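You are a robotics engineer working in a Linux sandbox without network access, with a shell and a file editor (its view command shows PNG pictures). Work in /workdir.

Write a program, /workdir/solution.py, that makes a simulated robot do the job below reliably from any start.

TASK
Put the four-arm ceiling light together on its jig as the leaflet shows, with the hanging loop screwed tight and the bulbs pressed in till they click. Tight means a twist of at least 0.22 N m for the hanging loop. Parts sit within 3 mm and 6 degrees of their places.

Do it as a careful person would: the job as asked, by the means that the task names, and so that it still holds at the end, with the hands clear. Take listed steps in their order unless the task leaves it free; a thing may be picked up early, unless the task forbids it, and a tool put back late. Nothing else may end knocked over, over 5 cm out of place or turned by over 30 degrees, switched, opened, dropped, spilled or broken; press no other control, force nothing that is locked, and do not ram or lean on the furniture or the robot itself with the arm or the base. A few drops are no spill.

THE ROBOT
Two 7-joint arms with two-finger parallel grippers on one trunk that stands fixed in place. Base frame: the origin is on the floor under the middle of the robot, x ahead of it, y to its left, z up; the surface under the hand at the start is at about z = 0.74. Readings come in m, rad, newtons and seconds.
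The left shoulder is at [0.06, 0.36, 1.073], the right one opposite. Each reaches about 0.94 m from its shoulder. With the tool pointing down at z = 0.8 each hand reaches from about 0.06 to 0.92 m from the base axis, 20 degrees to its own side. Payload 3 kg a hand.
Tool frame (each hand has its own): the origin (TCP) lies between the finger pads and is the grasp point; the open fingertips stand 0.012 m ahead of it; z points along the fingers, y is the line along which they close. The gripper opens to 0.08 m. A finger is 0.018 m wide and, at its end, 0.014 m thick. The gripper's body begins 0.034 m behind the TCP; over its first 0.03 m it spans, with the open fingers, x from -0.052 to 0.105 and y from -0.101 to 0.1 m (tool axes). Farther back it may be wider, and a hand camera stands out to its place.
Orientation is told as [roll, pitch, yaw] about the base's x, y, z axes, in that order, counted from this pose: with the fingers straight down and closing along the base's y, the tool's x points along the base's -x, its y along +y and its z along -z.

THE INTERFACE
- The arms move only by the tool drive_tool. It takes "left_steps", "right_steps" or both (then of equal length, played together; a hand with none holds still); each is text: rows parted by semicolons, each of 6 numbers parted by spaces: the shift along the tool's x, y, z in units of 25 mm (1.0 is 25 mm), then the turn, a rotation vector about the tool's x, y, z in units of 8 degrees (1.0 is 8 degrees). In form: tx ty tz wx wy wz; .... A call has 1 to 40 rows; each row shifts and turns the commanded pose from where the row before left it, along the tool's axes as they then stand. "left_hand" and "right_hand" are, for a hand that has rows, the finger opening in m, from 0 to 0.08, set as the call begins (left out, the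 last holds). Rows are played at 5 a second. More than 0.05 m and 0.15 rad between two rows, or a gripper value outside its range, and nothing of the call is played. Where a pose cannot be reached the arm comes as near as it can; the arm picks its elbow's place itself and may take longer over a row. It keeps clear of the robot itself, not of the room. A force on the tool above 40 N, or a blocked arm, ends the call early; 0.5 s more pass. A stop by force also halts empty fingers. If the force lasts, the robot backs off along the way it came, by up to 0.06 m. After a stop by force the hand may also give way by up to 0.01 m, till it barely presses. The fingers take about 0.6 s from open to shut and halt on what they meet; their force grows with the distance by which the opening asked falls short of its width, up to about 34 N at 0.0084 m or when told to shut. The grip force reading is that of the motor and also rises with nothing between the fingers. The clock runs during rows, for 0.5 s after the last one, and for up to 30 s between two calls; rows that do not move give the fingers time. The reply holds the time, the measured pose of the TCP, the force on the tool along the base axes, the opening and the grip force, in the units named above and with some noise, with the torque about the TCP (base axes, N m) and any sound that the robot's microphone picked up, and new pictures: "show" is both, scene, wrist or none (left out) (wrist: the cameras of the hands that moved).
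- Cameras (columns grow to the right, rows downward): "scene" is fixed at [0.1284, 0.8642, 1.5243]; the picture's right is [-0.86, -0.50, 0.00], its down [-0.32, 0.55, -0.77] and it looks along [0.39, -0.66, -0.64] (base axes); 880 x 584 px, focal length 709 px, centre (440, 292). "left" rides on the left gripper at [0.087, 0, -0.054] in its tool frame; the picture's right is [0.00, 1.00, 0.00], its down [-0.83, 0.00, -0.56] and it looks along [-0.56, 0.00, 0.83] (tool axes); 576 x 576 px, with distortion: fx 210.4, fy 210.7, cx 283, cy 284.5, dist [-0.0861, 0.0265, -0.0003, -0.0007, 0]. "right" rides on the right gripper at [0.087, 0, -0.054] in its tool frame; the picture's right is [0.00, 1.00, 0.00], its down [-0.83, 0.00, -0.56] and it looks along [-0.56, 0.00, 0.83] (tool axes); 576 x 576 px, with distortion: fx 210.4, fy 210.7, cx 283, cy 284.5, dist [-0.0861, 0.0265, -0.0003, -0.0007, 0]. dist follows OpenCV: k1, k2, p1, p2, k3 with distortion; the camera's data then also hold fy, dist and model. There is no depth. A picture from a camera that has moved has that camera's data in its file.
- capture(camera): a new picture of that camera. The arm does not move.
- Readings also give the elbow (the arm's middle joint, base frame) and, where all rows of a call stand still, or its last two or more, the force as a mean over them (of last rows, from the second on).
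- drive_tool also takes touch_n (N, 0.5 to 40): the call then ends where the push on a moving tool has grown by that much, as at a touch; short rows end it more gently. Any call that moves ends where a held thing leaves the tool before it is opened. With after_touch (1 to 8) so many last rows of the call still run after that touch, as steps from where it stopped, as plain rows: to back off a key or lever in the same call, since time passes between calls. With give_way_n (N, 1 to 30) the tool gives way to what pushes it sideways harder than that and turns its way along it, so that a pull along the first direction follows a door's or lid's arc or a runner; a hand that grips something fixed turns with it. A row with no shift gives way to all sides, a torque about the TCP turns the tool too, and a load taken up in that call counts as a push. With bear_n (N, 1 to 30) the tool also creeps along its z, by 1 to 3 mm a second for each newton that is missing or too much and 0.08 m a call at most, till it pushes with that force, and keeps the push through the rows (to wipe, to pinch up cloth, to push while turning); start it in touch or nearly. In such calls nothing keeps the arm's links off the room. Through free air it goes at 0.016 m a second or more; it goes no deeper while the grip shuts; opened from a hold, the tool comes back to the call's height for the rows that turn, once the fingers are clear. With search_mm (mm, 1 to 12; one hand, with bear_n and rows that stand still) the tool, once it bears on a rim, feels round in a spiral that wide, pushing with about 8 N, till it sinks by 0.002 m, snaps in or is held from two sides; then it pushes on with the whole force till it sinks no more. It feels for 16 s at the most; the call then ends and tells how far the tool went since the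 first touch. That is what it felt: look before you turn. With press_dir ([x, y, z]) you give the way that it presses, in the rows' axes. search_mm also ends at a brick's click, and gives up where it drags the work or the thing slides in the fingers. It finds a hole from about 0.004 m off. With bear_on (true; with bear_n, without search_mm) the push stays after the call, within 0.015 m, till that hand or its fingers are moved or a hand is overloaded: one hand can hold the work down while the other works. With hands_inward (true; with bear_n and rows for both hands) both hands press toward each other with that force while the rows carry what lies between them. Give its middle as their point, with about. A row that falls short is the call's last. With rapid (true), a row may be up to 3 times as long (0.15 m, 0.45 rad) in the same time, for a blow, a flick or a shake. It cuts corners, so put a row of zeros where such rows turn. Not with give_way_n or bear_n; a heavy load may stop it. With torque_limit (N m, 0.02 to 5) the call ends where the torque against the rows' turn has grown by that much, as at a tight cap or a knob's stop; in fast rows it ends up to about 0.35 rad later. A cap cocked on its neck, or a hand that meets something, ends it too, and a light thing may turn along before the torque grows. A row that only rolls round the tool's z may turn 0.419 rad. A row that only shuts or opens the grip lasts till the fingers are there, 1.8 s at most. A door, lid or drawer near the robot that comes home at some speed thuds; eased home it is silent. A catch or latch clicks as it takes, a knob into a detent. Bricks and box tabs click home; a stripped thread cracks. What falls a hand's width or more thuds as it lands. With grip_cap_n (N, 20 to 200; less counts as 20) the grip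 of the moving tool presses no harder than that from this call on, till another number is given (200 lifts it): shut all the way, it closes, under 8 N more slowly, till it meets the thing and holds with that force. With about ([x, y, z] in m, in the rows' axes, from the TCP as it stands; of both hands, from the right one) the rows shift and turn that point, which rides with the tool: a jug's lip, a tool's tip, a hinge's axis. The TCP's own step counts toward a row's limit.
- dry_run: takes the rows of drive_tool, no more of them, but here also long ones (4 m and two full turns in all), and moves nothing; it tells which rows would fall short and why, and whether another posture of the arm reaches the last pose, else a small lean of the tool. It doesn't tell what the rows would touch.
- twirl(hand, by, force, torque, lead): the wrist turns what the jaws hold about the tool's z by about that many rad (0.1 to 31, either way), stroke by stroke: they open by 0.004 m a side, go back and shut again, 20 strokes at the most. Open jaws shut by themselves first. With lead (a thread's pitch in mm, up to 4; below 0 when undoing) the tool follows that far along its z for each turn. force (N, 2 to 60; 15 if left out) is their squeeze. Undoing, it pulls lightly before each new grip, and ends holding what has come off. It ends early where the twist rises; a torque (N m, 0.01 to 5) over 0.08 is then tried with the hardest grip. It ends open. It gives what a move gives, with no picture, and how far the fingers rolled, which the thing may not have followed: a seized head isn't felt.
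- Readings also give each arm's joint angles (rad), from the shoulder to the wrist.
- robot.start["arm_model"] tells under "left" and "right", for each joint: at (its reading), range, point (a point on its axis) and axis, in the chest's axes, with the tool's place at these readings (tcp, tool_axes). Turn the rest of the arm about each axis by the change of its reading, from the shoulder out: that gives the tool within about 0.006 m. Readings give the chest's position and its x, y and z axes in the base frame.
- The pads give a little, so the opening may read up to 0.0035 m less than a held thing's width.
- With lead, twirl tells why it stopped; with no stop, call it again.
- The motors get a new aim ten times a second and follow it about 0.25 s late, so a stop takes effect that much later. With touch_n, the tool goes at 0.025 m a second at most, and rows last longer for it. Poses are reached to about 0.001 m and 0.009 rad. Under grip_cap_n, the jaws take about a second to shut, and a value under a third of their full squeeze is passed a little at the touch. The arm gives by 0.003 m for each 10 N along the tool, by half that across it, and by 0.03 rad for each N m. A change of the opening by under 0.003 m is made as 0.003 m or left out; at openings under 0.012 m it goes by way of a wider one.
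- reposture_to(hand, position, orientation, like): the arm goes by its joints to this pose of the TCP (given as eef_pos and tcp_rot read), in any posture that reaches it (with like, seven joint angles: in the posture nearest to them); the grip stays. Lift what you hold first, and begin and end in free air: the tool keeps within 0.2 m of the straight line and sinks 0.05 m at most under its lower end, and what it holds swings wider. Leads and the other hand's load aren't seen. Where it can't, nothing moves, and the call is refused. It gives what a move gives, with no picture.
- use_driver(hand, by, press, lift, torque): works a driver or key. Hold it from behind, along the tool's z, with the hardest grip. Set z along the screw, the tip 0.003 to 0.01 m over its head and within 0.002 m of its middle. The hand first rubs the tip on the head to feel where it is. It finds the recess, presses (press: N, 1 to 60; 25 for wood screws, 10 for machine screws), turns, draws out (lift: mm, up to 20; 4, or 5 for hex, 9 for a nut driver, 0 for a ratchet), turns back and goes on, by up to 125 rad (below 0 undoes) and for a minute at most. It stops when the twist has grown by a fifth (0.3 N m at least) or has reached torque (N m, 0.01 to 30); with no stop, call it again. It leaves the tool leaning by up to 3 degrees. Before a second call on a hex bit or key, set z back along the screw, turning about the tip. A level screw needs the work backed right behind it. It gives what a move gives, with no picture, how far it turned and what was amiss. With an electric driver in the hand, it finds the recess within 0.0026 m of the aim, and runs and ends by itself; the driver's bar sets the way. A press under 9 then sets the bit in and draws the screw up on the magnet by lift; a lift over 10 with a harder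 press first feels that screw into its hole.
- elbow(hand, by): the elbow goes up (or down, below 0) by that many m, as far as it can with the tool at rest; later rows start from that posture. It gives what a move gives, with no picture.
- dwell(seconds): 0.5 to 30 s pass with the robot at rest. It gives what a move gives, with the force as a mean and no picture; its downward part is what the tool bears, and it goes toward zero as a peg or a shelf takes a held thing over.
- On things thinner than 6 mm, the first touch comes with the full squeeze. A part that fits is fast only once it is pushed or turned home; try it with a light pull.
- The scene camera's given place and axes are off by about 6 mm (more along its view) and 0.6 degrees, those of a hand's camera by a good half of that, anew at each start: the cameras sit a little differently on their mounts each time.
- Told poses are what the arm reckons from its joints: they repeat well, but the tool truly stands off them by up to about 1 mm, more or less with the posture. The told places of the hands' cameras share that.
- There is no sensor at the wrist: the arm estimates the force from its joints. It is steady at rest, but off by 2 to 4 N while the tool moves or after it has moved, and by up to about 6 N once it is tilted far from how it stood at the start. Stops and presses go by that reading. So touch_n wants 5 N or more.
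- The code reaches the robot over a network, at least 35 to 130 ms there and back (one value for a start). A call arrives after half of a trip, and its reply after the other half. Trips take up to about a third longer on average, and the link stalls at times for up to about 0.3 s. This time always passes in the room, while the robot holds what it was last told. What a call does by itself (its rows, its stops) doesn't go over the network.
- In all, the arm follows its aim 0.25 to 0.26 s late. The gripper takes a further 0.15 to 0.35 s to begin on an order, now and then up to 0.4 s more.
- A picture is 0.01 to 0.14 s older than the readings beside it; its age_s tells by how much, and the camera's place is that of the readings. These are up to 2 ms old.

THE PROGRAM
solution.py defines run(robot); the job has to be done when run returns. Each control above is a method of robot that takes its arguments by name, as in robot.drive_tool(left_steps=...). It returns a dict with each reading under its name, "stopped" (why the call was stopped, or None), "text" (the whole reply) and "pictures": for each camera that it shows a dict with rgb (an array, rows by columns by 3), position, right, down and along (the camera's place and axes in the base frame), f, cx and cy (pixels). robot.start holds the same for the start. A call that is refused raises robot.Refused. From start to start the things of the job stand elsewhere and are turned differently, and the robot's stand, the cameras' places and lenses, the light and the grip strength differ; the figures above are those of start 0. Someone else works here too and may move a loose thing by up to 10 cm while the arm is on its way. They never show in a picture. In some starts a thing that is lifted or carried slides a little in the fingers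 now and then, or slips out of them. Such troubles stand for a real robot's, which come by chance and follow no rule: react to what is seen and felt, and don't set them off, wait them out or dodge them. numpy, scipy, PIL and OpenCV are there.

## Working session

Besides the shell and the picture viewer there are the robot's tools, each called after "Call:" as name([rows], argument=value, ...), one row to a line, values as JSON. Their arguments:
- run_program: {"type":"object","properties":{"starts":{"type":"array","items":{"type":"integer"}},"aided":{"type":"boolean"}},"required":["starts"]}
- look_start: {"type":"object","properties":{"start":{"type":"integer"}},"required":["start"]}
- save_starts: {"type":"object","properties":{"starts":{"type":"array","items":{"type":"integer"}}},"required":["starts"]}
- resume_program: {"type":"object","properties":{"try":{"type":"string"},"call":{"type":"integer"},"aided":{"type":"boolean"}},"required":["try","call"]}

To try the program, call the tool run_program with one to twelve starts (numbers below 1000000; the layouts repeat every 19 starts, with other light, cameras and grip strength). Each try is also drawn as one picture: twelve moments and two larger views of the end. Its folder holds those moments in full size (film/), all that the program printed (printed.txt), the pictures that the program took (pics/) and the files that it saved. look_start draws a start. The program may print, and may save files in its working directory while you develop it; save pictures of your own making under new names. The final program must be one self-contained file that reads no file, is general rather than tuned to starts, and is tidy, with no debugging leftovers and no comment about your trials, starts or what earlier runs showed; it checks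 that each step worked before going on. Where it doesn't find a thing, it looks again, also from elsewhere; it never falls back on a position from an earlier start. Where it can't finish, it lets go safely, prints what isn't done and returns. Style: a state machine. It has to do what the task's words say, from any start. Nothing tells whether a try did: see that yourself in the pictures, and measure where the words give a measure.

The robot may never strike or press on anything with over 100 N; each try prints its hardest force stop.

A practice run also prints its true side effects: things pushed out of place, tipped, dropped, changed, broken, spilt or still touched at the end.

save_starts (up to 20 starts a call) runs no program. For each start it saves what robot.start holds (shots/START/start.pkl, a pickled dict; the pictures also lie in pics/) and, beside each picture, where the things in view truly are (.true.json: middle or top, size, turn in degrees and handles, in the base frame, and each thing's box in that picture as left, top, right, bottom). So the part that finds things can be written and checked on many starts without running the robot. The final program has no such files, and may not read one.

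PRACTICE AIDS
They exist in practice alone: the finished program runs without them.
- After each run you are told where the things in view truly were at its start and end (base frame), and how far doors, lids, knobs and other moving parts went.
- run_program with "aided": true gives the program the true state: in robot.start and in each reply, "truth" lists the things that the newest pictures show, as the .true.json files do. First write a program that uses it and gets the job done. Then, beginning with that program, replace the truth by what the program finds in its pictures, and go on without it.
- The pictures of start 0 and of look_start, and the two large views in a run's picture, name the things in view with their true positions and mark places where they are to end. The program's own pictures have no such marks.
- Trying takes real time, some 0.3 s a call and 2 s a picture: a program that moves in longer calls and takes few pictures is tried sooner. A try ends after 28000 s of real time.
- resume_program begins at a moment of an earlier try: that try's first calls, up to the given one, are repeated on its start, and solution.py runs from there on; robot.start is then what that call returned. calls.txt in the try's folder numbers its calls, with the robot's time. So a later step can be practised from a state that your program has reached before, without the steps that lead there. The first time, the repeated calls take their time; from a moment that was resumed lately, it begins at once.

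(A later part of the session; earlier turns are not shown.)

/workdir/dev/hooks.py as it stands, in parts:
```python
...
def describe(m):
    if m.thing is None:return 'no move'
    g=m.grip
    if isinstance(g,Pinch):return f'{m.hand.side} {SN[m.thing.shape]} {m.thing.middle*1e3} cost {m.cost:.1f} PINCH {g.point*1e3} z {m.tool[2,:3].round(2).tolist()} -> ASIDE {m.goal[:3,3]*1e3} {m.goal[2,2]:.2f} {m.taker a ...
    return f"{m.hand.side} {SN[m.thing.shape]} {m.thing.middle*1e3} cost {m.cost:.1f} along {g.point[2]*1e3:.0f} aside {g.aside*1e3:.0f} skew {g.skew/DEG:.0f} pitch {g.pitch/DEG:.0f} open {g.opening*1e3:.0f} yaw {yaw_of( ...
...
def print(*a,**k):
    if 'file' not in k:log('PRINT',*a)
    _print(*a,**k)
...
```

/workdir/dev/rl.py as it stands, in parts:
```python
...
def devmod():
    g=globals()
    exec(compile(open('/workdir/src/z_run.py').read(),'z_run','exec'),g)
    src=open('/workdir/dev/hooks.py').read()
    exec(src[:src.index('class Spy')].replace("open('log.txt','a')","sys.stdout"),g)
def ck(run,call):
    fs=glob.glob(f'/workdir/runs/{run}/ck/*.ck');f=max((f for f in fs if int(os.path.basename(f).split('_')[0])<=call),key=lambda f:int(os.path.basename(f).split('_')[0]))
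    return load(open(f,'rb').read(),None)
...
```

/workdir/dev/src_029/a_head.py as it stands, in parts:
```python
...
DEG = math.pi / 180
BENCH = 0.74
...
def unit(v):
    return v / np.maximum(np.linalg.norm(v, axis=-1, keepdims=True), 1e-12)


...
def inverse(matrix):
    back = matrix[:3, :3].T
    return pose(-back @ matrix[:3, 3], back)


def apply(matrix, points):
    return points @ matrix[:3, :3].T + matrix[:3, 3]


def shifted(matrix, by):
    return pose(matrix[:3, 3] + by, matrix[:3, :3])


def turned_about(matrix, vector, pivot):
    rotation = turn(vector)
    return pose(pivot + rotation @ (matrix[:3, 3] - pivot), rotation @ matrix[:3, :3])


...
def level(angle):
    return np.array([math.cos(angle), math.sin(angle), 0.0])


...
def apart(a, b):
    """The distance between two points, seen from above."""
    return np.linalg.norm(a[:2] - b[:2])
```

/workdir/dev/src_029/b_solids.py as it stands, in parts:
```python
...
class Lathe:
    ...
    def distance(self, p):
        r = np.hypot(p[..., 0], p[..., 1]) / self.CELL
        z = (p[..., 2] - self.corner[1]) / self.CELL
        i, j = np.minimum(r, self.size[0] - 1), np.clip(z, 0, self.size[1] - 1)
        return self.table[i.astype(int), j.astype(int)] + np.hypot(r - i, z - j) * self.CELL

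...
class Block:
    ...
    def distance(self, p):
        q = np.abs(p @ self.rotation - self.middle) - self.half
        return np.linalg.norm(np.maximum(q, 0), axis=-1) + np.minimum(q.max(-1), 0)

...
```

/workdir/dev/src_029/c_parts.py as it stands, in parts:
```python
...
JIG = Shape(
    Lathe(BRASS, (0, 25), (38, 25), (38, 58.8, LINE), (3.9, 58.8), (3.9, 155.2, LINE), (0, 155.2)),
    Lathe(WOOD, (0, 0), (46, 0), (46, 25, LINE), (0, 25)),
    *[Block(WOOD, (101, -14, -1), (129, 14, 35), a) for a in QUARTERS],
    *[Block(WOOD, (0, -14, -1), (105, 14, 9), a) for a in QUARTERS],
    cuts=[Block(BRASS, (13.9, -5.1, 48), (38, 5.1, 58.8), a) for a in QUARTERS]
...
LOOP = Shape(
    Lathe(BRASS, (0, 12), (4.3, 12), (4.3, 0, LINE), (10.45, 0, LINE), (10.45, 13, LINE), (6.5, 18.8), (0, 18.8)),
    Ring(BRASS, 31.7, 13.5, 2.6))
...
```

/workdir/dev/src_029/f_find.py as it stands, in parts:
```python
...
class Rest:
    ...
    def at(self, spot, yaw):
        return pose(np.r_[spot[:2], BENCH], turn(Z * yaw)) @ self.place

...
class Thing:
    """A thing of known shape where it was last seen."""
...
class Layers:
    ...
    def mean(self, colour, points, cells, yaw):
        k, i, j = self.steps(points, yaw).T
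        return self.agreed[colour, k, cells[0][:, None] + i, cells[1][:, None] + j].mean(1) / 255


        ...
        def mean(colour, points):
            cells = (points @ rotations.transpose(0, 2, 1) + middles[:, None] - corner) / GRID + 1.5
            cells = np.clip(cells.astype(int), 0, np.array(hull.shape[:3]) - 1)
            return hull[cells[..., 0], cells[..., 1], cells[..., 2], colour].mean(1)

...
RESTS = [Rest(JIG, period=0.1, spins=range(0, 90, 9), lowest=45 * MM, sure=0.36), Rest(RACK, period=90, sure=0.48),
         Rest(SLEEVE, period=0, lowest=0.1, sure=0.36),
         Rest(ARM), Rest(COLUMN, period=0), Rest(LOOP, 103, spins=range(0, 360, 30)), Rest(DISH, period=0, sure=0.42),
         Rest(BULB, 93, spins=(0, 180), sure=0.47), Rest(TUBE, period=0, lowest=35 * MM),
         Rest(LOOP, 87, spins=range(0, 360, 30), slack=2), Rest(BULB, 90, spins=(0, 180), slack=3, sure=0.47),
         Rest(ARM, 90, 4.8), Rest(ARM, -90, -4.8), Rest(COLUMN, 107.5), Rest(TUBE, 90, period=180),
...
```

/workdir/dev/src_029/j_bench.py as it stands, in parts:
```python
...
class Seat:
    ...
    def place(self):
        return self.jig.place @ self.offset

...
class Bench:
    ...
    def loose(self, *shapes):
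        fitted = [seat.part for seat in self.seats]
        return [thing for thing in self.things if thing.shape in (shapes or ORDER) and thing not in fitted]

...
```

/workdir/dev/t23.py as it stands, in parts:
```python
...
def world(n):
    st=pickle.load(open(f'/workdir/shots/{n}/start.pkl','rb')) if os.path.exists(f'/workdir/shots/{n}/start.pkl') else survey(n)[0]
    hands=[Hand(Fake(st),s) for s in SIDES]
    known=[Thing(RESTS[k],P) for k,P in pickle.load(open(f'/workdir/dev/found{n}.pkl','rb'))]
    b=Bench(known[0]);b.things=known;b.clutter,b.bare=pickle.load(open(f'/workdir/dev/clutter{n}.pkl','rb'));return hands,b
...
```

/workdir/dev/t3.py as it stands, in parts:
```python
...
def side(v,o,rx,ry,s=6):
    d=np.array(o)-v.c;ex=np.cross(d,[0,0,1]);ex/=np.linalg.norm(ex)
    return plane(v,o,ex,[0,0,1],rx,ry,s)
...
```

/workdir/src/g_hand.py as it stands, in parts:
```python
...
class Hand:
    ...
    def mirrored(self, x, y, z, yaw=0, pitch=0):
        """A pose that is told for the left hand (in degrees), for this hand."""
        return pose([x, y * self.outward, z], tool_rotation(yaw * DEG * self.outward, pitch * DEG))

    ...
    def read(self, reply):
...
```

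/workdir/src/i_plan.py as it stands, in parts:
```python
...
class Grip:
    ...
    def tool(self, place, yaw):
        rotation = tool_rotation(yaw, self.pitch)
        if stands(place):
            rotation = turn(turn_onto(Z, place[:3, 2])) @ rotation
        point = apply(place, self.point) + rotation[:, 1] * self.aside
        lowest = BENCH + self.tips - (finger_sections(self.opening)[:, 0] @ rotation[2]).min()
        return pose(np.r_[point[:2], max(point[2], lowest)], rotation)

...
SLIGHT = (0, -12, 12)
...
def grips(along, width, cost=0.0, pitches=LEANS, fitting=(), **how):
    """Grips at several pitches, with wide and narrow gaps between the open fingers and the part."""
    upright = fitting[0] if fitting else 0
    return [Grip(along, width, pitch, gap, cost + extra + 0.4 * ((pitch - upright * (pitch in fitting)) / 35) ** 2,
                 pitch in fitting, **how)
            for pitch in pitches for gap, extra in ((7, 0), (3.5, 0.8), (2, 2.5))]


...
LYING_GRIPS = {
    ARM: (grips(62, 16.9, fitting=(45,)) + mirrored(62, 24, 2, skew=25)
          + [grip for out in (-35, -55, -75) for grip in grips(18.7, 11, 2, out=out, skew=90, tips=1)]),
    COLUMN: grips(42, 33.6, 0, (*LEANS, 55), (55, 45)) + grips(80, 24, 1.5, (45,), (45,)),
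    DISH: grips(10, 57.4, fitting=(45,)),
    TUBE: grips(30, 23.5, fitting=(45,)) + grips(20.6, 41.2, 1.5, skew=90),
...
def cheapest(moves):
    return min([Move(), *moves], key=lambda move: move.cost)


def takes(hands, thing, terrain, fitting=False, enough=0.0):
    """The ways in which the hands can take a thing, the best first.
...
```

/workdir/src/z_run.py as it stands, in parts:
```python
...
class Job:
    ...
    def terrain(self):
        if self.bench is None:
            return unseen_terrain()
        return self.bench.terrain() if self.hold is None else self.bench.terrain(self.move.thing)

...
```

```bash
cd /workdir; cat src/f_find.py
```

```text
# ----------------------------------------------------------------- finding

LAYERS = np.array([3, 8, 13, 19, 26, 33, 40, 52, 66, 146]) * MM
GRID = 3 * MM
HINT = 0.32     # the share of its outline from which a match is worth a closer look


class Rest:
    """One way in which a shape rests on the bench.

    tilt, roll: degrees by which its axis leans from the vertical, and by which it is turned about that axis.
    period: the turn about the vertical after which it looks the same (0 if it is round).
    spins: turns about the vertical that its colours alone cannot tell apart.
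    lowest: the height from which its colour stands out against the bench.
    slack: how freely its height and slope may vary, as when it is propped on something.
    sure: the share of its outline that the pictures must show."""

    def __init__(self, shape, tilt=0, roll=0, period=360, spins=(0,), lowest=0.0, slack=None, sure=0.45):
        self.shape, self.period, self.spins, self.sure = shape, period * DEG, spins, sure
        self.slack = float(tilt != 0) if slack is None else slack
        self.place = pose(rotation=turn(X * tilt * DEG) @ turn(Z * roll * DEG))
        corner = apply(self.place, shape.points)[:, 2].min() if tilt else 0
        self.place[:3, 3] = np.r_[-apply(self.place, shape.middle)[:2], -corner]
        self.probes = self.pick_probes(LAYERS[LAYERS > lowest])

    def pick_probes(self, layers):
        """For each of its colours, points on the layers that should have it and points that should not."""
        ticks = np.arange(-self.shape.radius - 9 * MM, self.shape.radius + 9 * MM, 2 * MM)
        points = np.stack(np.meshgrid(ticks, ticks, layers), -1).reshape(-1, 3)
        own = apply(inverse(self.place), points)
        away = self.shape.distance(own)
        plan = apply(self.place, self.shape.points[self.shape.colours != WOOD])[:, :2]
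        aside = cKDTree(plan).query(points[:, :2])[0] > 3.5 * MM
        chance, probes = np.random.default_rng(0), []
        for colour in {solid.colour for solid in self.shape.solids} - {WOOD}:
            near = np.min([s.distance(own) for s in self.shape.solids if s.colour == colour], 0)
            inside = points[(near < -0.6 * MM) & (away > -8 * MM) & (away < 0)]
            outside = points[aside & (near > 4 * MM) & (near < 10 * MM)]
            probes.append((colour, *[chance.permutation(p)[:60] for p in (inside, outside)]))
        return probes

    def at(self, spot, yaw):
        return pose(np.r_[spot[:2], BENCH], turn(Z * yaw)) @ self.place

    def ways(self, place, off, slack=1.0):
        """The ways in which a pose of this rest may be wrong, if it is known to about off."""
        middle, slack = apply(place, self.shape.middle), slack * self.slack
        ways = shifts(X * off, Y * off)
        if self.period:
            ways += turns(middle, Z * off / self.shape.radius)
        if slack:
            level_axes = [unit(np.cross(Z, place[:3, 2]))] if abs(place[2, 2]) < 0.7 else [X, Y]
            ways += shifts(Z * slack * MM) + turns(middle, *np.array(level_axes) * slack * 4 * DEG)
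            ways += turns(middle, place[:3, 2] * slack ** 2 * 2 * DEG) if self.shape in (ARM, LOOP) else []
        return ways


class Thing:
    """A thing of known shape where it was last seen."""

    def __init__(self, rest, place, score=0.0):
        self.rest, self.shape, self.place, self.score = rest, rest.shape, place, score
        self.set_aside = 0      # how often it has been put down elsewhere

    @property
    def middle(self):
        return apply(self.place, self.shape.middle)

    @property
    def sure(self):
        return self.score > self.rest.sure

    def overlaps(self, other, share, gap=2 * MM):
        if np.linalg.norm(self.middle - other.middle) > self.shape.radius + other.shape.radius:
            return False
        return any(np.mean(b.shape.distance(apply(inverse(b.place) @ a.place, a.shape.points)) < gap) > share
                   for a, b in ((self, other), (other, self)))

    def floats(self, others):
        """Whether nothing would hold it up where it is."""
        high = apply(self.place, self.shape.points)[:, 2].min() > BENCH + 0.025
        return high and not any(self.overlaps(other, 0, 4 * MM) for other in others)


def agreement(views, depths, low, high, heights, cell):
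    """Layer by layer over a grid: the mean colours of the views that see each point, and their weight."""
    grid = np.stack(np.meshgrid(*[np.arange(a, b, cell) for a, b in zip(low, high)], [0], indexing="ij"), -1)
    grid = grid[:, :, 0].astype(np.float32)
    for height in heights:
        grid[..., 2] = BENCH + height
        total, weights = np.zeros((*grid.shape[:2], 4), np.float32), np.zeros(grid.shape[:2], np.float32)
        for view, depth in zip(views, depths):
            bounds = np.clip((view.eye[:2, None] + [-0.6, 0.6] - np.c_[low]) / cell, 0, None).astype(int)
            area = slice(*bounds[0]), slice(*bounds[1])
            uv, offset = view.project(grid[area]), grid[area] - view.eye.astype(np.float32)
            square = np.einsum("ijk,ijk->ij", offset, offset)
            weight = (sample(depth, uv, cv2.INTER_NEAREST) ** 2 > square) / (1 + (square / 0.2) ** 4)
            total[area] += sample(view.colours, uv) * weight[..., None]
            weights[area] += weight
        yield total / (weights[..., None] + 0.02), weights


class Layers:
    """The colours that the views agree on over a part of the bench, apart from the known things."""

    RIM = 48    # cells added round the grid

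    def __init__(self, views, low, high, known):
        self.low = np.array(low)
        agreed, striking = [], []
        for mean, weights in agreement(views, [view.free_depth(known) for view in views], low, high, LAYERS, GRID):
            mean = cv2.copyMakeBorder(mean[..., :3], *[self.RIM] * 4, cv2.BORDER_REPLICATE)
            agreed.append(np.uint8(mean))
            striking.append(np.uint8(mean - 0.8 * cv2.blur(mean, (41, 41)) > 70))
        self.agreed, self.striking = (np.moveaxis(maps, -1, 0).copy() for maps in (agreed, striking))
        self.size = weights.shape

    def matches(self, rest):
        """The poses at which a resting shape suits the colours, each with its score."""
        best, best_yaw = np.zeros(self.size), np.zeros(self.size)
        for yaw in np.arange(0, rest.period, 5 * MM / rest.shape.radius) if rest.period else [0.0]:
            likely = True
            for colour, inside, _ in rest.probes:
                hits = sum(self.striking[colour, k, i:i + self.size[0], j:j + self.size[1]]
                           for k, i, j in self.steps(inside[:10], yaw))
                likely = likely & (hits >= 5)
            cells = np.nonzero(likely)
            score = np.min([self.mean(colour, inside, cells, yaw) - 0.8 * self.mean(colour, outside, cells, yaw)
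                            for colour, inside, outside in rest.probes], 0)
            best_yaw[cells] = np.where(score > best[cells], yaw, best_yaw[cells])
            best[cells] = np.maximum(best[cells], score)
        peaks = np.argwhere((best == ndimage.maximum_filter(best, 11)) & (best > 0.28))
        return [(rest.at(self.low + cell * GRID, best_yaw[tuple(cell)]), best[tuple(cell)]) for cell in peaks]

    def steps(self, points, yaw):
        across = np.rint(points @ turn(Z * yaw)[:2].T / GRID).astype(int) + self.RIM
        return np.c_[np.searchsorted(LAYERS, points[:, 2]), across]

    def mean(self, colour, points, cells, yaw):
        k, i, j = self.steps(points, yaw).T
        return self.agreed[colour, k, cells[0][:, None] + i, cells[1][:, None] + j].mean(1) / 255


def best_views(views, point, count=5):
    """The nearest views that show a point."""
    showing = [view for view in views if view.shows(view.project(point[None]))[0]]
    return sorted(showing, key=lambda view: np.linalg.norm(view.eye - point))[:count]


def around(things, middle, reach=0.2):
    return [(t.shape, t.place) for t in things if np.linalg.norm(t.middle - middle) < reach]


def verify(thing, views, known):
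    """Fits a thing to the nearest views, starting from several headings, and scores how well they show it.

    It takes two views.  Of four or more the worst is left out, for something unknown may stand in its way."""
    near, others = best_views(views, thing.middle), around(known, thing.middle)

    def fitted(place, count):
        return measure(thing.shape, place, near[:count], thing.rest.ways(place, 3 * MM), others)

    count = 2 if len(thing.rest.spins) > 2 else 4
    tries = [fitted(turned_about(thing.place, Z * spin * DEG, thing.middle), count) for spin in thing.rest.spins]
    place, support = max(tries, key=lambda fit: fit[1])
    if support > 0.25:
        thing.place, _ = fitted(place, len(near))
        outlines = [Outline(thing.shape, thing.place, [view], others) for view in near]
        shares = sorted((outline.support(), len(outline.levers)) for outline in outlines if len(outline.levers) >= 12)
        if len(shares) > 1:
            supports, sizes = zip(*shares[len(shares) > 3:])
            thing.score = np.average(supports, weights=sizes)


def find(views, wanted, low, high, known=()):
    """Looks between two corners of the bench for so many things of each shape, beside the known ones.

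    Returns the things that it is sure of, and those that the views only hint at."""
    layers, found, hints = None, [], []
    for rest in RESTS:
        missing = wanted.get(rest.shape, 0) - sum(thing.shape is rest.shape for thing in found)
        misses = 0
        if missing > 0 and (layers is None or found and rest.shape is LOOP):
            layers = Layers(views, low, high, [*known, *found])
        for place, _ in sorted(layers.matches(rest) if missing > 0 else [], key=lambda match: -match[1]):
            thing, others = Thing(rest, place), [*known, *found]
            if any(thing.overlaps(other, 0.3) for other in others):
                continue
            verify(thing, views, others)
            if thing.score > HINT and not any(thing.overlaps(other, 0.08) for other in others):
                (found if thing.sure else hints).append(thing)
            missing, misses = missing - (thing in found), misses + (thing not in found)
            if missing == 0 or misses == 10:
                break
    return found, hints


def tumbled_poses(views, shape, spot, known):
    """Poses in any attitude near a spot that suit the colours of a shape, each with its score."""
    colours, reach = np.unique(shape.colours), 1.5 * shape.radius + 12 * MM
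    corner = np.r_[spot[:2] - reach, BENCH + GRID / 2]
    layers = agreement(views, [view.free_depth(known, colours) for view in views], corner[:2], spot[:2] + reach,
                       np.arange(GRID / 2, spot[2] - BENCH + reach, GRID), GRID)
    hull = np.stack([mean + (1.8 / (weights + 0.02))[..., None] for mean, weights in layers], 2) / 255
    hull, probes = np.pad(hull, [(1, 1)] * 3 + [(0, 0)]), volume_probes(shape)
    rim = shape.points[ConvexHull(shape.points).vertices][::4] - shape.middle

    def scores(rotations, middles):
        def mean(colour, points):
            cells = (points @ rotations.transpose(0, 2, 1) + middles[:, None] - corner) / GRID + 1.5
            cells = np.clip(cells.astype(int), 0, np.array(hull.shape[:3]) - 1)
            return hull[cells[..., 0], cells[..., 1], cells[..., 2], colour].mean(1)

        lowest = (rotations[:, 2] @ rim.T).min(1) + middles[:, 2] - BENCH
        fits = [mean(colour, inside) - 0.7 * mean(colour, outside) for colour, inside, outside in probes]
        return (np.min(fits, 0) + np.mean(fits, 0)) / 2 - 60 * np.maximum(-lowest, 0) - 6 * np.clip(lowest, 0, 0.01)

    chance = np.random.default_rng(0)
    rotations = Rotation.random(5000, random_state=0).as_matrix()
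    anchors = chance.choice(probes[0][1], len(rotations))
    middles = spot + 5 * MM * chance.standard_normal((len(rotations), 3)) - np.einsum("nij,nj->ni", rotations, anchors)
    best = np.argsort(-scores(rotations, middles))[:40]
    for scatter in (1, 0.8, 0.6, 0.4, 0.3, 0.2):
        steps = scatter * chance.standard_normal((40, 50, 6)) * (np.arange(50) > 0)[:, None]
        swings = Rotation.from_rotvec(steps[..., :3].reshape(-1, 3) * 15 * DEG).as_matrix()
        rotations = swings @ np.repeat(rotations[best], 50, 0)
        middles = np.repeat(middles[best], 50, 0) + steps[..., 3:].reshape(-1, 3) * 4 * MM
        score = scores(rotations, middles)
        best = score.reshape(40, 50).argmax(1) + 50 * np.arange(40)
    return [(pose(middles[k] - rotations[k] @ shape.middle, rotations[k]), score[k]) for k in best]


@functools.lru_cache
def volume_probes(shape):
    """For each colour of a shape, points about its middle that should have it and points that should not."""
    points = shape.middle + np.random.default_rng(0).uniform(-1, 1, (200000, 3)) * (shape.radius + 9 * MM)
    away, probes = shape.distance(points), []
    for colour in np.unique(shape.colours):
        near = np.min([solid.distance(points) for solid in shape.solids if solid.colour == colour], 0)
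        inside, outside = points[(near < -0.5 * MM) & (near > -4 * MM)], points[(away > 4 * MM) & (near < 9 * MM)]
        probes.append((colour, inside[:90] - shape.middle, outside[:110] - shape.middle))
    return probes


def blotches(views, shape, low, high, known):
    """Points in space that stand out in the main colour of a shape, beside the known things."""
    colours, heights = np.unique(shape.colours), np.arange(5, 165, 10) * MM
    layers = agreement(views, [view.free_depth(known, colours) for view in views], low, high, heights, GRID)
    maps = [mean[..., colours[0]] * weights ** 2 / (weights ** 2 + 1) for mean, weights in layers]
    contrast = np.array([blur(layer, 1.3) - blur(layer, 12) for layer in maps])
    top = contrast.max(0)
    peaks = np.argwhere((top == ndimage.maximum_filter(top, 15)) & (top > 45))
    return [np.r_[low + cell * GRID, BENCH + heights[contrast[:, cell[0], cell[1]].argmax()]]
            for cell in sorted(peaks, key=lambda cell: -top[tuple(cell)])]


def find_tumbled(views, shape, low, high, known):
    """Looks for a part that has fallen and may lie on or lean against anything.  Returns the best match or None."""
    matches = []
    for spot in blotches(views, shape, low, high, known)[:10]:
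        matches += tumbled_poses(best_views(views, spot, 6), shape, spot, known)
    tried, found = [], []
    for place, score in sorted(matches, key=lambda match: -match[1]):
        place = right_way_up(shape, place)
        axes = [1, 2] if shape is ARM else [2]
        if score < 0.2 or len(tried) == 14:
            break
        if all(np.abs(place - other)[:3, axes].max() > 0.3 or apart(place[:3, 3], other[:3, 3]) > 0.012 for other in tried):
            tried.append(place)
            thing = Thing(TUMBLED[shape], place)
            verify(thing, views, known)
            if thing.score > HINT and not thing.floats(known) and not any(thing.overlaps(other, 0.3) for other in known):
                found.append(thing)
    return max(found, key=lambda thing: thing.score, default=None)


def right_way_up(shape, place):
    """The same solid in the same place: a round one with its x level, a tube with its higher end as its top."""
    if shape not in ROUND:
        return place
    axis = place[:3, 2] * (-1 if shape is TUBE and place[2, 2] < 0 else 1)
    rotation = turn(Z * (heading(axis) + math.pi / 2)) @ turn(X * angle_between(Z, axis))
    return pose(apply(place, shape.middle) - rotation @ shape.middle, rotation)


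ROUND = (COLUMN, DISH, TUBE, BULB)
RESTS = [Rest(JIG, period=0.1, spins=range(0, 90, 9), lowest=45 * MM, sure=0.36), Rest(RACK, period=90, sure=0.48),
         Rest(SLEEVE, period=0, lowest=0.1, sure=0.36),
         Rest(ARM), Rest(COLUMN, period=0), Rest(LOOP, 103, spins=range(0, 360, 30)), Rest(DISH, period=0, sure=0.42),
         Rest(BULB, 93, spins=(0, 180), sure=0.47), Rest(TUBE, period=0, lowest=35 * MM),
         Rest(LOOP, 87, spins=range(0, 360, 30), slack=2), Rest(BULB, 90, spins=(0, 180), slack=3, sure=0.47),
         Rest(ARM, 90, 4.8), Rest(ARM, -90, -4.8), Rest(COLUMN, 107.5), Rest(TUBE, 90, period=180),
         Rest(DISH, 180, period=0)]
UPRIGHT = {shape: Rest(shape, period=360 * (shape not in ROUND)) for shape in (ARM, LOOP, *ROUND)}
TUMBLED = {shape: Rest(shape, 90, slack=2) for shape in UPRIGHT}


def resting(shape, place):
    """The rest and pose into which a shape settles when it is let go on the bench at about this pose."""
    rest = max((rest for rest in RESTS if rest.shape is shape and rest.slack <= 1),
               key=lambda rest: 2 * rest.place[2, 2] * place[2, 2] + (shape is ARM) * rest.place[2, 1] * place[2, 1]
               - rest.place[2, 2] ** 2)
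    axis = 0 if abs(rest.place[2, 2]) > 0.7 else 2
    return rest, rest.at(apply(place, shape.middle), heading(place[:3, axis]) - heading(rest.place[:3, axis]))
```

```bash
cd /workdir; grep -h -A8 "MOVE.*BULB.*along 27\|MOVE.*LOOP.*along 4 " runs/0[12]*/log.txt | grep "MOVE\|grip w" | cut -c1-150 | head -30; echo; grep -H "MOVE.*LOOP.*ASIDE" runs/02[3-9]*/log.txt runs/030*/log.txt| cut -c1-160 | sed 's/  */ /g' | grep -v start49 | head -30
cat > dev/v3.py <<'E'
exec(open('/workdir/dev/rl.py').read())
devmod()
for c in (71,143):
    job,state,call=ck('030_start49',c)
    b=job.bench;t,=b.loose(LOOP)
    for h in job.hands:h.failures=[]
    print(t.place.round(3).tolist())
    LYING_GRIPS[LOOP]=(grips(8, 20.9, fitting=(45,)) + mirrored(6, 25, 1.5, skew=25)+grips(3,20.9,1)+grips(-2,20.9,2)+mirrored(0,25,2.5,skew=25)
           + grips(31.7, 32.2, 2, SLIGHT, tips=1) + mirrored(31.7, 32.2, 2, SLIGHT, skew=35, tips=1)+ grips(24, 47.8, 3, skew=90, tips=1))
    for m in takes(job.hands,t,b.terrain(t),enough=9)[:8]:
        m.goal=np.eye(4);print(describe(m)[:120])
E
python dev/v3.py
```

```text
[ 124    540]   MOVE left LOOP [631.4 195.3 751.5] cost 6.1 along 4 aside 0 skew 0 pitch -20 open 35 yaw -83 -> ASIDE [400.2 -11.6 752.7] cpu 1.3
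[ 133    589]     grip w 18.4
[  42    167]   MOVE left LOOP [612.2 266.9 747.6] cost 14.3 along 4 aside 0 skew 0 pitch -20 open 35 yaw -64 -> ASIDE [408.4 299.8 752.7] cpu 2.4
[  50    233]     grip w 19.9
[  41    167]   MOVE left LOOP [611.6 265.6 747.3] cost 14.2 along 4 aside 0 skew 0 pitch -20 open 35 yaw -66 -> ASIDE [408.4 299.8 752.7] cpu 2.8
[  50    236]     grip w 19.9
[  72    289]   MOVE left LOOP [677.9  42.  752.3] cost 7.0 along 4 aside 0 skew -25 pitch -20 open 39 yaw -82 -> ASIDE [440.2 -11.6 752.7] cpu 1.6
[  82    333]     grip w 21.6
[  91    361]   MOVE left LOOP [683.9  42.3 752.5] cost 8.7 along 4 aside 0 skew -25 pitch 20 open 32 yaw -261 -> ASIDE [431.6  20.2 752.7] cpu 1.1
[  96    386]     grip w 21.6

runs/025_start3/log.txt:[ 178 589] MOVE left LOOP [712.9 121.7 747.2] cost 0.9 along 8 aside 0 skew 0 pitch 45 open 35 yaw -268 -> ASIDE [660. 236.7 752.7
runs/025_start4/log.txt:[ 41 174] MOVE left LOOP [617.1 216.4 747.2] cost 12.6 along 24 aside 0 skew 90 pitch 45 open 55 yaw 41 -> ASIDE [368.4 160.2 752.
runs/025_start4/log.txt:[ 124 540] MOVE left LOOP [631.4 195.3 751.5] cost 6.1 along 4 aside 0 skew 0 pitch -20 open 35 yaw -83 -> ASIDE [400.2 -11.6 752.7
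runs/025_start6/log.txt:[ 42 167] MOVE left LOOP [612.2 266.9 747.6] cost 14.3 along 4 aside 0 skew 0 pitch -20 open 35 yaw -64 -> ASIDE [408.4 299.8 752.
runs/025_start8/log.txt:[ 180 647] MOVE left LOOP [764.5 485. 747.2] cost 1.5 along 8 aside 0 skew 0 pitch -20 open 35 yaw -167 -> ASIDE [599.8 368.4 752.
runs/025_start9/log.txt:[ 185 657] MOVE left LOOP [734.5 189.6 747.5] cost 1.6 along 8 aside 0 skew 0 pitch 0 open 35 yaw -6 -> ASIDE [751.6 239.8 752.7] c
runs/026_start13/log.txt:[ 256 838] MOVE left LOOP [814.6 371.6 749. ] cost 1.7 along 8 aside 0 skew 0 pitch 20 open 35 yaw -160 -> ASIDE [751.6 339.8 752.
runs/026_start13/log.txt:[ 274 889] MOVE left LOOP [802.9 340.7 748.3] cost 1.5 along 8 aside 0 skew 0 pitch 45 open 35 yaw -150 -> ASIDE [451.6 380.2 752.
runs/026_start13/log.txt:[ 294 946] MOVE left LOOP [774.7 271.6 748. ] cost 4.1 along 32 aside 0 skew -35 pitch 0 open 46 yaw 37 -> ASIDE [791.6 359.8 752.
runs/026_start13/log.txt:[ 338 1078] MOVE left LOOP [788.4 289.7 747.4] cost 3.1 along 32 aside 0 skew 35 pitch -12 open 46 yaw -58 -> ASIDE [780. 356.7 75
runs/026_start13/log.txt:[ 352 1124] MOVE left LOOP [786.2 292.1 748.3] cost 3.0 along 32 aside 0 skew 35 pitch -12 open 46 yaw -49 -> ASIDE [780. 356.7 75
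runs/026_start14/log.txt:[ 42 172] MOVE left LOOP [682.5 128.5 748. ] cost 6.3 along 32 aside 0 skew 0 pitch 0 open 39 yaw -78 -> ASIDE [431.6 -60.2 752.7
runs/026_start15/log.txt:[ 385 1246] MOVE left LOOP [610.2 260.8 747.8] cost 4.0 along 32 aside 0 skew -35 pitch 12 open 46 yaw 67 -> ASIDE [648.4 299.8 752
runs/026_start16/log.txt:[ 246 762] MOVE left LOOP [845.1 551. 746.2] cost 2.6 along 6 aside 0 skew -25 pitch 20 open 39 yaw -115 -> ASIDE [751.6 419.8 75
runs/027_start25/log.txt:[ 41 167] MOVE left LOOP [611.6 265.6 747.3] cost 14.2 along 4 aside 0 skew 0 pitch -20 open 35 yaw -66 -> ASIDE [408.4 299.8 752
runs/027_start28/log.txt:[ 177 619] MOVE left LOOP [735.7 190.2 747.4] cost 1.6 along 8 aside 0 skew 0 pitch 0 open 35 yaw -5 -> ASIDE [711.6 179.8 752.7] 
runs/027_start30/log.txt:[ 72 289] MOVE left LOOP [677.9 42. 752.3] cost 7.0 along 4 aside 0 skew -25 pitch -20 open 39 yaw -82 -> ASIDE [440.2 -11.6 75
runs/027_start30/log.txt:[ 91 361] MOVE left LOOP [683.9 42.3 752.5] cost 8.7 along 4 aside 0 skew -25 pitch 20 open 32 yaw -261 -> ASIDE [431.6 20.2 75
runs/027_start32/log.txt:[ 193 671] MOVE left LOOP [813.1 372.7 747.5] cost 2.0 along 8 aside 0 skew 0 pitch 20 open 35 yaw -159 -> ASIDE [620.2 388.4 752.
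runs/027_start33/log.txt:[ 42 170] MOVE left LOOP [681.9 128.3 747.3] cost 6.8 along 32 aside 0 skew 0 pitch 0 open 46 yaw -79 -> ASIDE [440.2 -48.4 752.7
runs/027_start33/log.txt:[ 232 801] MOVE left LOOP [419.1 -59.9 746.8] cost 1.0 along 8 aside 0 skew 0 pitch 20 open 35 yaw 29 -> ASIDE [420. -43.3 752.7]
runs/030_start41/log.txt:[ 186 643] MOVE left LOOP [711.4 122.4 747.1] cost 1.0 along 8 aside 0 skew 0 pitch 45 open 35 yaw -269 -> ASIDE [651.6 240.2 752.
[[0.833, 0.071, 0.549, 0.664], [0.542, 0.098, -0.834, 0.061], [-0.112, 0.993, 0.043, 0.751], [0.0, 0.0, 0.0, 1.0]]Traceback (most recent call last):
  File "/workdir/dev/v3.py", line 11, in <module>
    m.goal=np.eye(4);print(describe(m)[:120])
                           ^^^^^^^^
NameError: name 'describe' is not defined
```

```bash
cd /workdir; cat dev/t23.py; cat dev/t24.py; cat dev/env.py | head -40
```

```text
exec(open('/workdir/dev/env.py').read())
cv2.setNumThreads(1)
class Fake:
    def __init__(s,st):s.start=st
def world(n):
    st=pickle.load(open(f'/workdir/shots/{n}/start.pkl','rb')) if os.path.exists(f'/workdir/shots/{n}/start.pkl') else survey(n)[0]
    hands=[Hand(Fake(st),s) for s in SIDES]
    known=[Thing(RESTS[k],P) for k,P in pickle.load(open(f'/workdir/dev/found{n}.pkl','rb'))]
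    b=Bench(known[0]);b.things=known;b.clutter,b.bare=pickle.load(open(f'/workdir/dev/clutter{n}.pkl','rb'));return hands,b
def tell(m):
    g=m.grip;plain=m.cost<3
    return f"{NAMES[m.thing.shape][-4:]}{'' if m.seat else '>'}"+('' if plain else f":{m.hand.side[0]}{g.pitch/DEG:.0f}a{g.point[2]*1e3:.0f}"+(f"k{g.skew/DEG:.0f}" if g.skew else '')+(f"s{g.aside*1e3:.0f}" if g.aside else '')+(f"t{g.tips*1e3:.0f}" if g.tips!=.002 else '')+(f"g{(g.opening-g.width)*500:.0f}" if g.opening-g.width<.01 else '')+f":{m.cost:.1f}")
if __name__=='__main__':
  for n in map(int,sys.argv[1:]):
    hands,b=world(n);t0=time.process_time();out=[]
    for k in range(40):
        if not b.open_seats():break
        m=b.clearing_move(hands) or b.fitting_move(hands)
        if not m.thing:
            sh=b.open_seats()[0].shape;out.append('STUCK '+NAMES[sh]+str([(t.middle*1e3).round() for t in b.loose(sh)]))
            for s,t in zip(b.open_seats(sh),b.loose(sh)):s.part=t;t.place=s.place
            continue
        out.append(tell(m));m.thing.place=m.goal
        if m.seat:m.seat.part=m.thing
        else:m.thing.set_aside+=1
    print(n,'cpu',round(time.process_time()-t0),len(out),*out,flush=True)
exec(open('/workdir/dev/t23.py').read().split("if __name__")[0])
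exec(open('/workdir/src/z_run.py').read())
for n in map(int,sys.argv[1:]):
    hands,b=world(n);out=[];ex=[];hs=[];hs0=[];t0=time.process_time();tr=0
    for k in range(40):
        if not b.open_seats():break
        m=b.clearing_move(hands) or b.fitting_move(hands)
        if not m.thing:out.append('STUCK');break
        ter=b.terrain(m.thing);hold=m.hold
        near=np.vstack([finger_points(round(m.grip.width,3)),apply(hold,m.thing.shape.points[::2])])
        st=shifted(m.tool,Z*.035);end=shifted(m.goal@inverse(hold),Z*(ENTRY[m.thing.shape]+.018 if m.seat else .03))
        t1=time.process_time()
        p=ROUTE(m.hand.chain,st,end,ter,near,b.jig.middle) if 'ROUTE' in globals() else route(m.hand.chain,st,end,ter,near)
        if p is None:out.append('NOROUTE')
        else:
            q=lowered(m.hand.chain,p,ter,near);tr+=time.process_time()-t1
            for path,H in ((p,hs0),(q,hs)):
                P=np.array(stepped([st,*path],.022,.13))[:20];H.append(np.mean(carried(P,near)[...,2].min(1)-BENCH))
            r=np.array([apart(apply(T@hold,m.thing.shape.middle),b.jig.middle) for T in P])
            if m.seat and m.thing.shape is not ARM:ex.append((m.thing.shape in (COLUMN,LOOP),np.sum(r<.105)/20))
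            Q=np.array(stepped([st,*q],.008,.05));room=ter.room(carried(Q,near))[12:-12];body=crowding(Q,ter)[12:-12]
            if len(room) and (room.min()<.006 or body.max()>1):out.append(f'TIGHT{room.min()*1e3:.0f}/{body.max():.1f}')
        out.append(tell(m));m.thing.place=m.goal
        if m.seat:m.seat.part=m.thing
        else:m.thing.set_aside+=1
    ex=np.array(ex)
    print(n,'cpu',round(time.process_time()-t0),round(tr),'h %.0f->%.0f'%(np.mean(hs0)*1e3,np.mean(hs)*1e3),'exp %.2f %.2f'%(ex[ex[:,0]==1,1].mean(),ex[ex[:,0]==0,1].mean()),*[o for o in out if len(o)>5 or o=='STUCK'],flush=True)
import glob,pickle,time,sys,os,json
for _f in sorted(glob.glob('/workdir/src/[a-y]_*.py')): exec(compile(open(_f).read(),_f,'exec'))
from PIL import Image,ImageDraw
np.set_printoptions(precision=2,suppress=True,linewidth=200)
def tool_of(r,side):
    a=r[side+'_tcp_rot'];return pose(r[side+'_eef_pos'],tool_rotation(a[2],a[1],a[0]))
def survey(n,cal=True):
    st,o=pickle.load(open(glob.glob(f'/workdir/runs/00[567]_start{n}/survey.pkl')[0],'rb'))
    cf=f'/workdir/dev/cal{n}.pkl';C=pickle.load(open(cf,'rb')) if cal and os.path.exists(cf) else {}
    vs={s:[View(r['pictures'][s],tool_of(r,s),r[s+'_width'],C[s] if C else np.eye(4)) for r in o if r['side']==s] for s in SIDES}
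    T={}
    for r in [st]+o:
        for t in r['truth']:T[(t['name'],tuple(np.round(t['centre'],2)))]=t
    return st,vs,list(T.values())
def truth_pose(t):
    c=np.array(t['centre']);y=t['yaw']*DEG;k=t['name'].split()[1]
    if k=='arm':return k,pose(np.r_[(c+level(y)*0.04375)[:2],BENCH],turn(Z*y))
    if k=='bulb':
        R=turn(Z*(y-math.pi/2))@turn(Y*t['tilt']*DEG);return k,pose(c-R[:,2]*.028,R)
    return k,pose(np.r_[c[:2],BENCH])
def sheet(ims,out='/workdir/dev/a.png',W=1750):
    x=y=h=0;pos=[];ims=[Image.fromarray(i) if isinstance(i,np.ndarray) else i for i in ims]
    for i in ims:
        if x+i.width>W:x=0;y+=h;h=0
        pos.append((x,y));x+=i.width+4;h=max(h,i.height+4)
    im=Image.new('RGB',(W,y+h))
    for i,p in zip(ims,pos):im.paste(i,p)
    im.save(out)
def overlay(items,v,size=430,pad=8,flip=True,focus=None):
    """items: (shape, world pose)"""
    uvs=[]
    for S,T in items:
        p,t=S.outline(apply(inverse(T),v.eye),max(1.0*MM,np.linalg.norm(T[:3,3]-v.eye)/150));uv=v.project(apply(T,p));uvs.append(uv[v.shows(uv)])
    uv=uvs[0] if focus is None else v.project(np.array(focus))
    if len(uv)==0:return Image.new('RGB',(20,20))
    lo=np.clip(uv.min(0)-pad,0,575);hi=np.clip(uv.max(0)+pad,0,575);z=size/max(max(hi-lo),1)
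    M=np.array([[z,0,-lo[0]*z],[0,z,-lo[1]*z]]);im=cv2.warpAffine(v.rgb,M,tuple(np.maximum((hi-lo)*z,2).astype(int)),flags=cv2.INTER_CUBIC)
    for k,uv in enumerate(uvs):
        for u in (uv-lo)*z:cv2.circle(im,tuple(np.round(u).astype(int)),1,[(0,255,255),(255,0,255),(0,255,0)][k%3],-1)
    im=Image.fromarray(im)
```

```bash
cd /workdir; cat > dev/v3.py <<'E'
exec(open('/workdir/dev/t23.py').read().split("if __name__")[0])
exec(open('/workdir/src/z_run.py').read())
def d(m):
    g=m.grip
    if isinstance(g,Pinch):return f'{m.hand.side[0]} {m.cost:.1f} PINCH {g.point*1e3} z {m.tool[2,:3].round(2).tolist()}'
    return f"{m.hand.side[0]} {m.cost:.1f} along {g.point[2]*1e3:.0f} aside {g.aside*1e3:.0f} skew {g.skew/DEG:.0f} pitch {g.pitch/DEG:.0f} open {g.opening*1e3:.0f} tips {g.tips*1e3:.0f}"
LYING_GRIPS[LOOP]=(grips(8, 20.9, fitting=(45,)) + mirrored(6, 25, 1.5, skew=25)+grips(3,20.9,1)+grips(-2,20.9,2)+mirrored(0,25,2.5,skew=25)
           + grips(31.7, 32.2, 2, SLIGHT, tips=1) + mirrored(31.7, 32.2, 2, SLIGHT, skew=35, tips=1)+ grips(24, 47.8, 3, skew=90, tips=1))
for n in range(1,20):
    hands,b=world(n)
    t,=b.loose(LOOP)
    rel=inverse(b.jig.place)
    print(n,'loop foot',apply(rel@t.place,np.zeros(3))*1e3,'ring',apply(rel@t.place,Z*.0317)*1e3,'r %.0f'%(apart(t.middle,b.jig.middle)*1e3))
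    if apart(t.middle,b.jig.middle)<.16:
      for m in takes(hands,t,b.terrain(t),enough=9)[:4]:print('     ',d(m))
E
python dev/v3.py
```

```text
1 loop foot [372.24 324.61  13.21] ring [349.92 303.37   5.75] r 471
2 loop foot [165.82 281.09  12.49] ring [136.58 291.13   5.49] r 322
3 loop foot [231.57 143.67  13.09] ring [209.86 121.94   5.23] r 250
4 loop foot [36.84 61.36 12.83] ring [37.77 92.21  5.58] r 93
      l 7.9 along 24 aside 0 skew 90 pitch 45 open 55 tips 1
      l 9.6 along 24 aside 0 skew 90 pitch 45 open 52 tips 1
      l 10.1 PINCH [0. 0. 7.] z [-0.23, -0.25, -0.94]
      l 10.2 PINCH [0. 0. 7.] z [-0.46, -0.25, -0.85]
5 loop foot [160.92 447.6   12.9 ] ring [184.65 467.39   5.8 ] r 496
6 loop foot [26.26 66.08 13.03] ring [36.83 94.93  5.22] r 94
      l 13.8 PINCH [0. 0. 7.] z [-0.48, -0.25, -0.84]
      l 16.4 PINCH [0. 0. 7.] z [-0.25, -0.25, -0.94]
      l 18.1 PINCH [0. 0. 7.] z [0.48, 0.25, -0.84]
7 loop foot [158.26 391.19  13.55] ring [147.25 362.62   5.33] r 399
8 loop foot [311.66 322.11  13.01] ring [338.41 306.73   5.74] r 454
9 loop foot [222.56  70.48  12.44] ring [202.87  94.45   5.92] r 226
10 loop foot [ 16.35 263.48  12.56] ring [ 47.25 262.16   5.62] r 265
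11 loop foot [66.42 46.66  9.42] ring [60.87 15.74 13.69] r 66
      r 4.3 along -2 aside 0 skew 0 pitch 20 open 35 tips 2
      r 4.7 along -2 aside 0 skew 0 pitch 20 open 28 tips 2
      r 5.2 along -2 aside 0 skew 0 pitch -20 open 35 tips 2
      l 5.3 along -2 aside 0 skew 0 pitch -20 open 35 tips 2
12 loop foot [-145.74  246.65   13.65] ring [-165.06  222.58    6.41] r 279
13 loop foot [264.99 135.49  12.86] ring [293.52 122.94   7.11] r 313
14 loop foot [79.56 27.71 15.48] ring [96.   53.21  6.31] r 103
      l 5.0 along 32 aside 0 skew 0 pitch 0 open 39 tips 1
      l 5.5 along 32 aside 0 skew 0 pitch 0 open 46 tips 1
      l 6.7 along 32 aside 0 skew 0 pitch 0 open 36 tips 1
      l 11.5 PINCH [ 0.   0.  31.7] z [-0.03, -0.01, -1.0]
15 loop foot [ 17.95 145.24  12.38] ring [ 40.43 166.51   5.51] r 165
16 loop foot [488.73 210.45  12.37] ring [465.51 190.12   5.12] r 510
17 loop foot [306.88 306.51  12.93] ring [276.14 303.9    5.67] r 416
18 loop foot [207.62 297.36  13.71] ring [232.53 279.76   5.06] r 363
19 loop foot [161.84 322.26  12.64] ring [132.31 313.1    5.67] r 345
```

```bash
cd /workdir; cat dev/both.sh; nproc; cat > dev/v4.py <<'E'
# Monte Carlo: parts lying in the jig's quadrants at the start
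exec(open('/workdir/dev/t23.py').read().split("if __name__")[0])
exec(open('/workdir/src/z_run.py').read())
if os.path.exists('/workdir/dev/patch.py'):exec(open('/workdir/dev/patch.py').read())
def d(m):
    g=m.grip
    if g is None:return 'NONE'
    if isinstance(g,Pinch):return f'{m.cost:.1f}:P{g.point[2]*1e3:.0f}'
    return f"{m.cost:.1f}:a{g.point[2]*1e3:.0f}s{g.aside*1e3:.0f}k{g.skew/DEG:.0f}p{g.pitch/DEG:.0f}g{(g.opening-g.width)*500:.0f}t{g.tips*1e3:.0f}"
def sample_pose(shape,b,rng,rmax=.125):
    rest=next(r for r in RESTS if r.shape is shape)
    while True:
        r=np.sqrt(rng.uniform(.055**2,rmax**2));spot=b.jig.middle+level(rng.uniform(0,7))*r
        P=rest.at(spot,rng.uniform(0,7))
        def depth(P):return JIG.distance(apply(inverse(b.jig.place)@P,shape.points)).min()
        if depth(P)>0:return Thing(rest,P),'flat'
        if shape is LOOP:
            ax=unit(np.cross(Z,P[:3,2]));best=None
            for tilt in np.arange(-24,16,2):
                Q=turned_about(P,ax*tilt*DEG,apply(P,shape.middle));Q=shifted(Q,Z*(BENCH-apply(Q,shape.points)[:,2].min()))
                for up in np.arange(0,.0101,.001):
                    R=shifted(Q,Z*up)
                    if depth(R)>-.0003:
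                        h=apply(R,Z*.016)[2]
                        if best is None or h<best[0]:best=(h,R)
                        break
            if best:return Thing(rest,best[1]),'prop'
name,seed,N=sys.argv[1],int(sys.argv[2]),int(sys.argv[3])
shape=globals()[name];rng=np.random.default_rng(seed);out=[]
for k in range(N):
    hands,b=world(int(rng.integers(1,20)));b.things=[b.jig]
    t,kind=sample_pose(shape,b,rng);b.things.append(t)
    m=cheapest(takes(hands,t,b.terrain(t)));out.append(m.cost)
    rel=inverse(b.jig.place)@t.place
    if m.cost>6:print(k,kind,'r%.0f'%(apart(t.middle,b.jig.middle)*1e3),(rel[:3,3]*1e3).round(),(apply(rel,Z*.0317)*1e3).round(),d(m),flush=True)
out=np.array(out);print(name,'share >6: %.2f >10: %.2f >16: %.2f none: %.2f'%((out>6).mean(),(out>10).mean(),(out>16).mean(),(out==np.inf).mean()))
E
cat > dev/patch.py <<'E'
LYING_GRIPS[LOOP]=(grips(8, 20.9, fitting=(45,)) + mirrored(6, 25, 1.5, skew=25)+grips(3,20.9,1)+grips(-2,20.9,2)+mirrored(0,25,2.5,skew=25)
           + grips(31.7, 32.2, 2, SLIGHT, tips=1) + mirrored(31.7, 32.2, 2, SLIGHT, skew=35, tips=1)+ grips(24, 47.8, 3, skew=90, tips=1))
E
(time python dev/v4.py LOOP 0 60) > dev/o1 2>&1 & (for s in BULB DISH TUBE; do python dev/v4.py $s 0 40; done) > dev/o2 2>&1; wait; cat dev/o1 dev/o2
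```

```text
export OPENBLAS_NUM_THREADS=1; python $1 1 2 3 4 5 6 7 8 9 > /tmp/a.txt 2>&1 & python $1 10 11 12 13 14 15 16 17 18 19 >/tmp/b.txt 2>&1; wait; cat /tmp/a.txt /tmp/b.txt
2
0 flat r80 [ 85. -20.  13.] [ 66. -44.   6.] NONE
1 flat r115 [ 97. -95.  13.] [ 87. -65.   6.] NONE
2 flat r99 [109. -45.  13.] [ 79. -51.   6.] 21.3:a24s0k90p0g7t1
4 flat r82 [-34.  87.  13.] [-51.  62.   6.] 8.0:a32s0k35p12g2t1
5 flat r68 [-36. -66.  13.] [-53. -41.   6.] NONE
7 flat r119 [ 80. -64.  13.] [110. -59.   6.] 21.2:a0s0k-25p0g7t2
8 flat r89 [ 43. -50.  13.] [ 65. -72.   6.] NONE
10 prop r85 [67.  7. 24.] [87. 28. 10.] 9.3:a0s0k-25p0g7t2
12 prop r74 [ 77. -35.  10.] [72. -3. 12.] 7.4:a24s0k90p-20g7t1
13 flat r82 [-72. -39.  13.] [-54. -64.   6.] 6.3:a32s0k-35p12g3t1
20 flat r121 [128. -67.  13.] [ 99. -56.   6.] 20.9:a32s0k-35p0g7t1
21 flat r104 [107. -68.  13.] [ 80. -54.   6.] 6.6:a3s0k0p0g7t2
25 prop r77 [54. 14. 22.] [84.  4. 15.] 12.2:a32s0k35p-12g7t1
27 flat r104 [ 75. -42.  13.] [105. -35.   6.] NONE
28 flat r103 [ 38. -70.  13.] [  46. -100.    6.] 13.6:P7
29 flat r90 [ 80. -38.  13.] [ 65. -65.   6.] 7.0:a32s0k35p12g7t1
30 prop r91 [ 42. -70.  32.] [ 23. -92.  18.] 7.6:a0s0k25p0g7t2
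31 prop r87 [ 99. -40.  10.] [ 80. -14.  12.] NONE
32 flat r109 [ 95. -25.  13.] [ 98. -56.   6.] NONE
33 flat r118 [ 88. -50.  13.] [117. -40.   6.] NONE
38 flat r112 [ 37. -83.  13.] [  62. -101.    6.] 6.8:a32s0k0p0g7t1
39 flat r69 [-30. -59.  13.] [-57. -44.   6.] NONE
42 prop r64 [ 65. -36.  10.] [63. -5. 12.] 7.4:a24s0k90p-20g7t1
45 flat r89 [ 38. -92.  13.] [ 56. -67.   6.] NONE
46 flat r113 [ 86. -46.  13.] [ 90. -77.   6.] 7.1:a6s0k25p0g7t2
52 flat r106 [ 91. -44.  13.] [ 81. -73.   6.] 6.7:a32s0k35p0g7t1
56 prop r69 [-16. -53.  20.] [-44. -60.   8.] 24.8:a32s0k0p12g2t1
57 flat r124 [  30. -127.   13.] [  55. -110.    6.] NONE
LOOP share >6: 0.47 >10: 0.28 >16: 0.25 none: 0.18

real	0m24.389s
user	0m23.077s
sys	0m0.543s
0 flat r80 [ 88. -16.  14.] [ 69. -40.  12.] NONE
1 flat r115 [  99. -100.   14.] [ 89. -70.  12.] NONE
2 flat r99 [115. -43.  14.] [ 84. -50.  12.] 6.2:a29s0k100p0g7t2
4 flat r82 [-31.  92.  14.] [-48.  66.  12.] 8.6:a29s0k100p-20g3t2
5 flat r68 [-32. -71.  14.] [-50. -45.  12.] NONE
7 flat r119 [ 74. -65.  14.] [105. -60.  12.] 7.3:a29s0k100p-20g3t2
8 flat r89 [ 39. -46.  14.] [ 62. -68.  12.] NONE
12 flat r82 [-75. -34.  14.] [-57. -60.  12.] 8.1:a29s0k100p45g7t2
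13 flat r105 [ 66. -77.  14.] [ 90. -55.  12.] 10.9:a29s0k80p0g7t2
15 flat r125 [ 95. -74.  14.] [115. -50.  12.] 9.2:a29s0k80p0g7t2
17 flat r115 [ 69. -51.  14.] [ 97. -66.  12.] 6.4:a28s0k-25p0g7t2
18 flat r93 [ 93. -23.  14.] [ 78. -51.  12.] NONE
20 flat r121 [142. -28.  14.] [113. -40.  12.] NONE
23 flat r103 [ 37. -64.  14.] [ 44. -95.  12.] 11.3:a3s0k0p0g2t2
24 flat r120 [135. -49.  14.] [104. -57.  12.] 7.2:a29s0k100p-20g7t2
25 flat r80 [-31. -41.  14.] [-45. -70.  12.] 6.8:a27s0k0p-20g3t10
26 flat r118 [ 82. -51.  14.] [112. -42.  12.] 6.3:a29s0k100p-20g7t2
29 flat r123 [130. -76.  14.] [100. -68.  12.] NONE
30 flat r110 [75. 29. 14.] [104.  42.  12.] NONE
32 flat r111 [73. 39. 14.] [102.  50.  12.] 6.7:a28s0k25p-20g3t2
33 flat r89 [ 35. -97.  14.] [ 53. -71.  12.] 13.3:a29s0k100p0g2t2
34 flat r113 [ 86. -40.  14.] [ 89. -72.  12.] 6.4:a28s0k25p0g7t2
BULB share >6: 0.55 >10: 0.28 >16: 0.20 none: 0.20
0 flat r115 [ 90. -72.   0.] [ 90. -72.  32.] NONE
1 flat r115 [ 83. -80.   0.] [ 83. -80.  32.] 8.2:a0s26k0p-12g7t10
4 flat r96 [ 64. -71.   0.] [ 64. -71.  32.] 6.6:a0s0k0p0g7t10
33 flat r112 [ 87. -70.   0.] [ 87. -70.  32.] NONE
37 flat r125 [103. -71.   0.] [103. -71.  32.] NONE
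DISH share >6: 0.12 >10: 0.07 >16: 0.07 none: 0.07
19 flat r124 [ 83. -92.   0.] [ 83. -92.  32.] NONE
34 flat r123 [102. -68.   0.] [102. -68.  32.] 23.7:a47s0k0p-20g3t2
TUBE share >6: 0.05 >10: 0.05 >16: 0.05 none: 0.03
```

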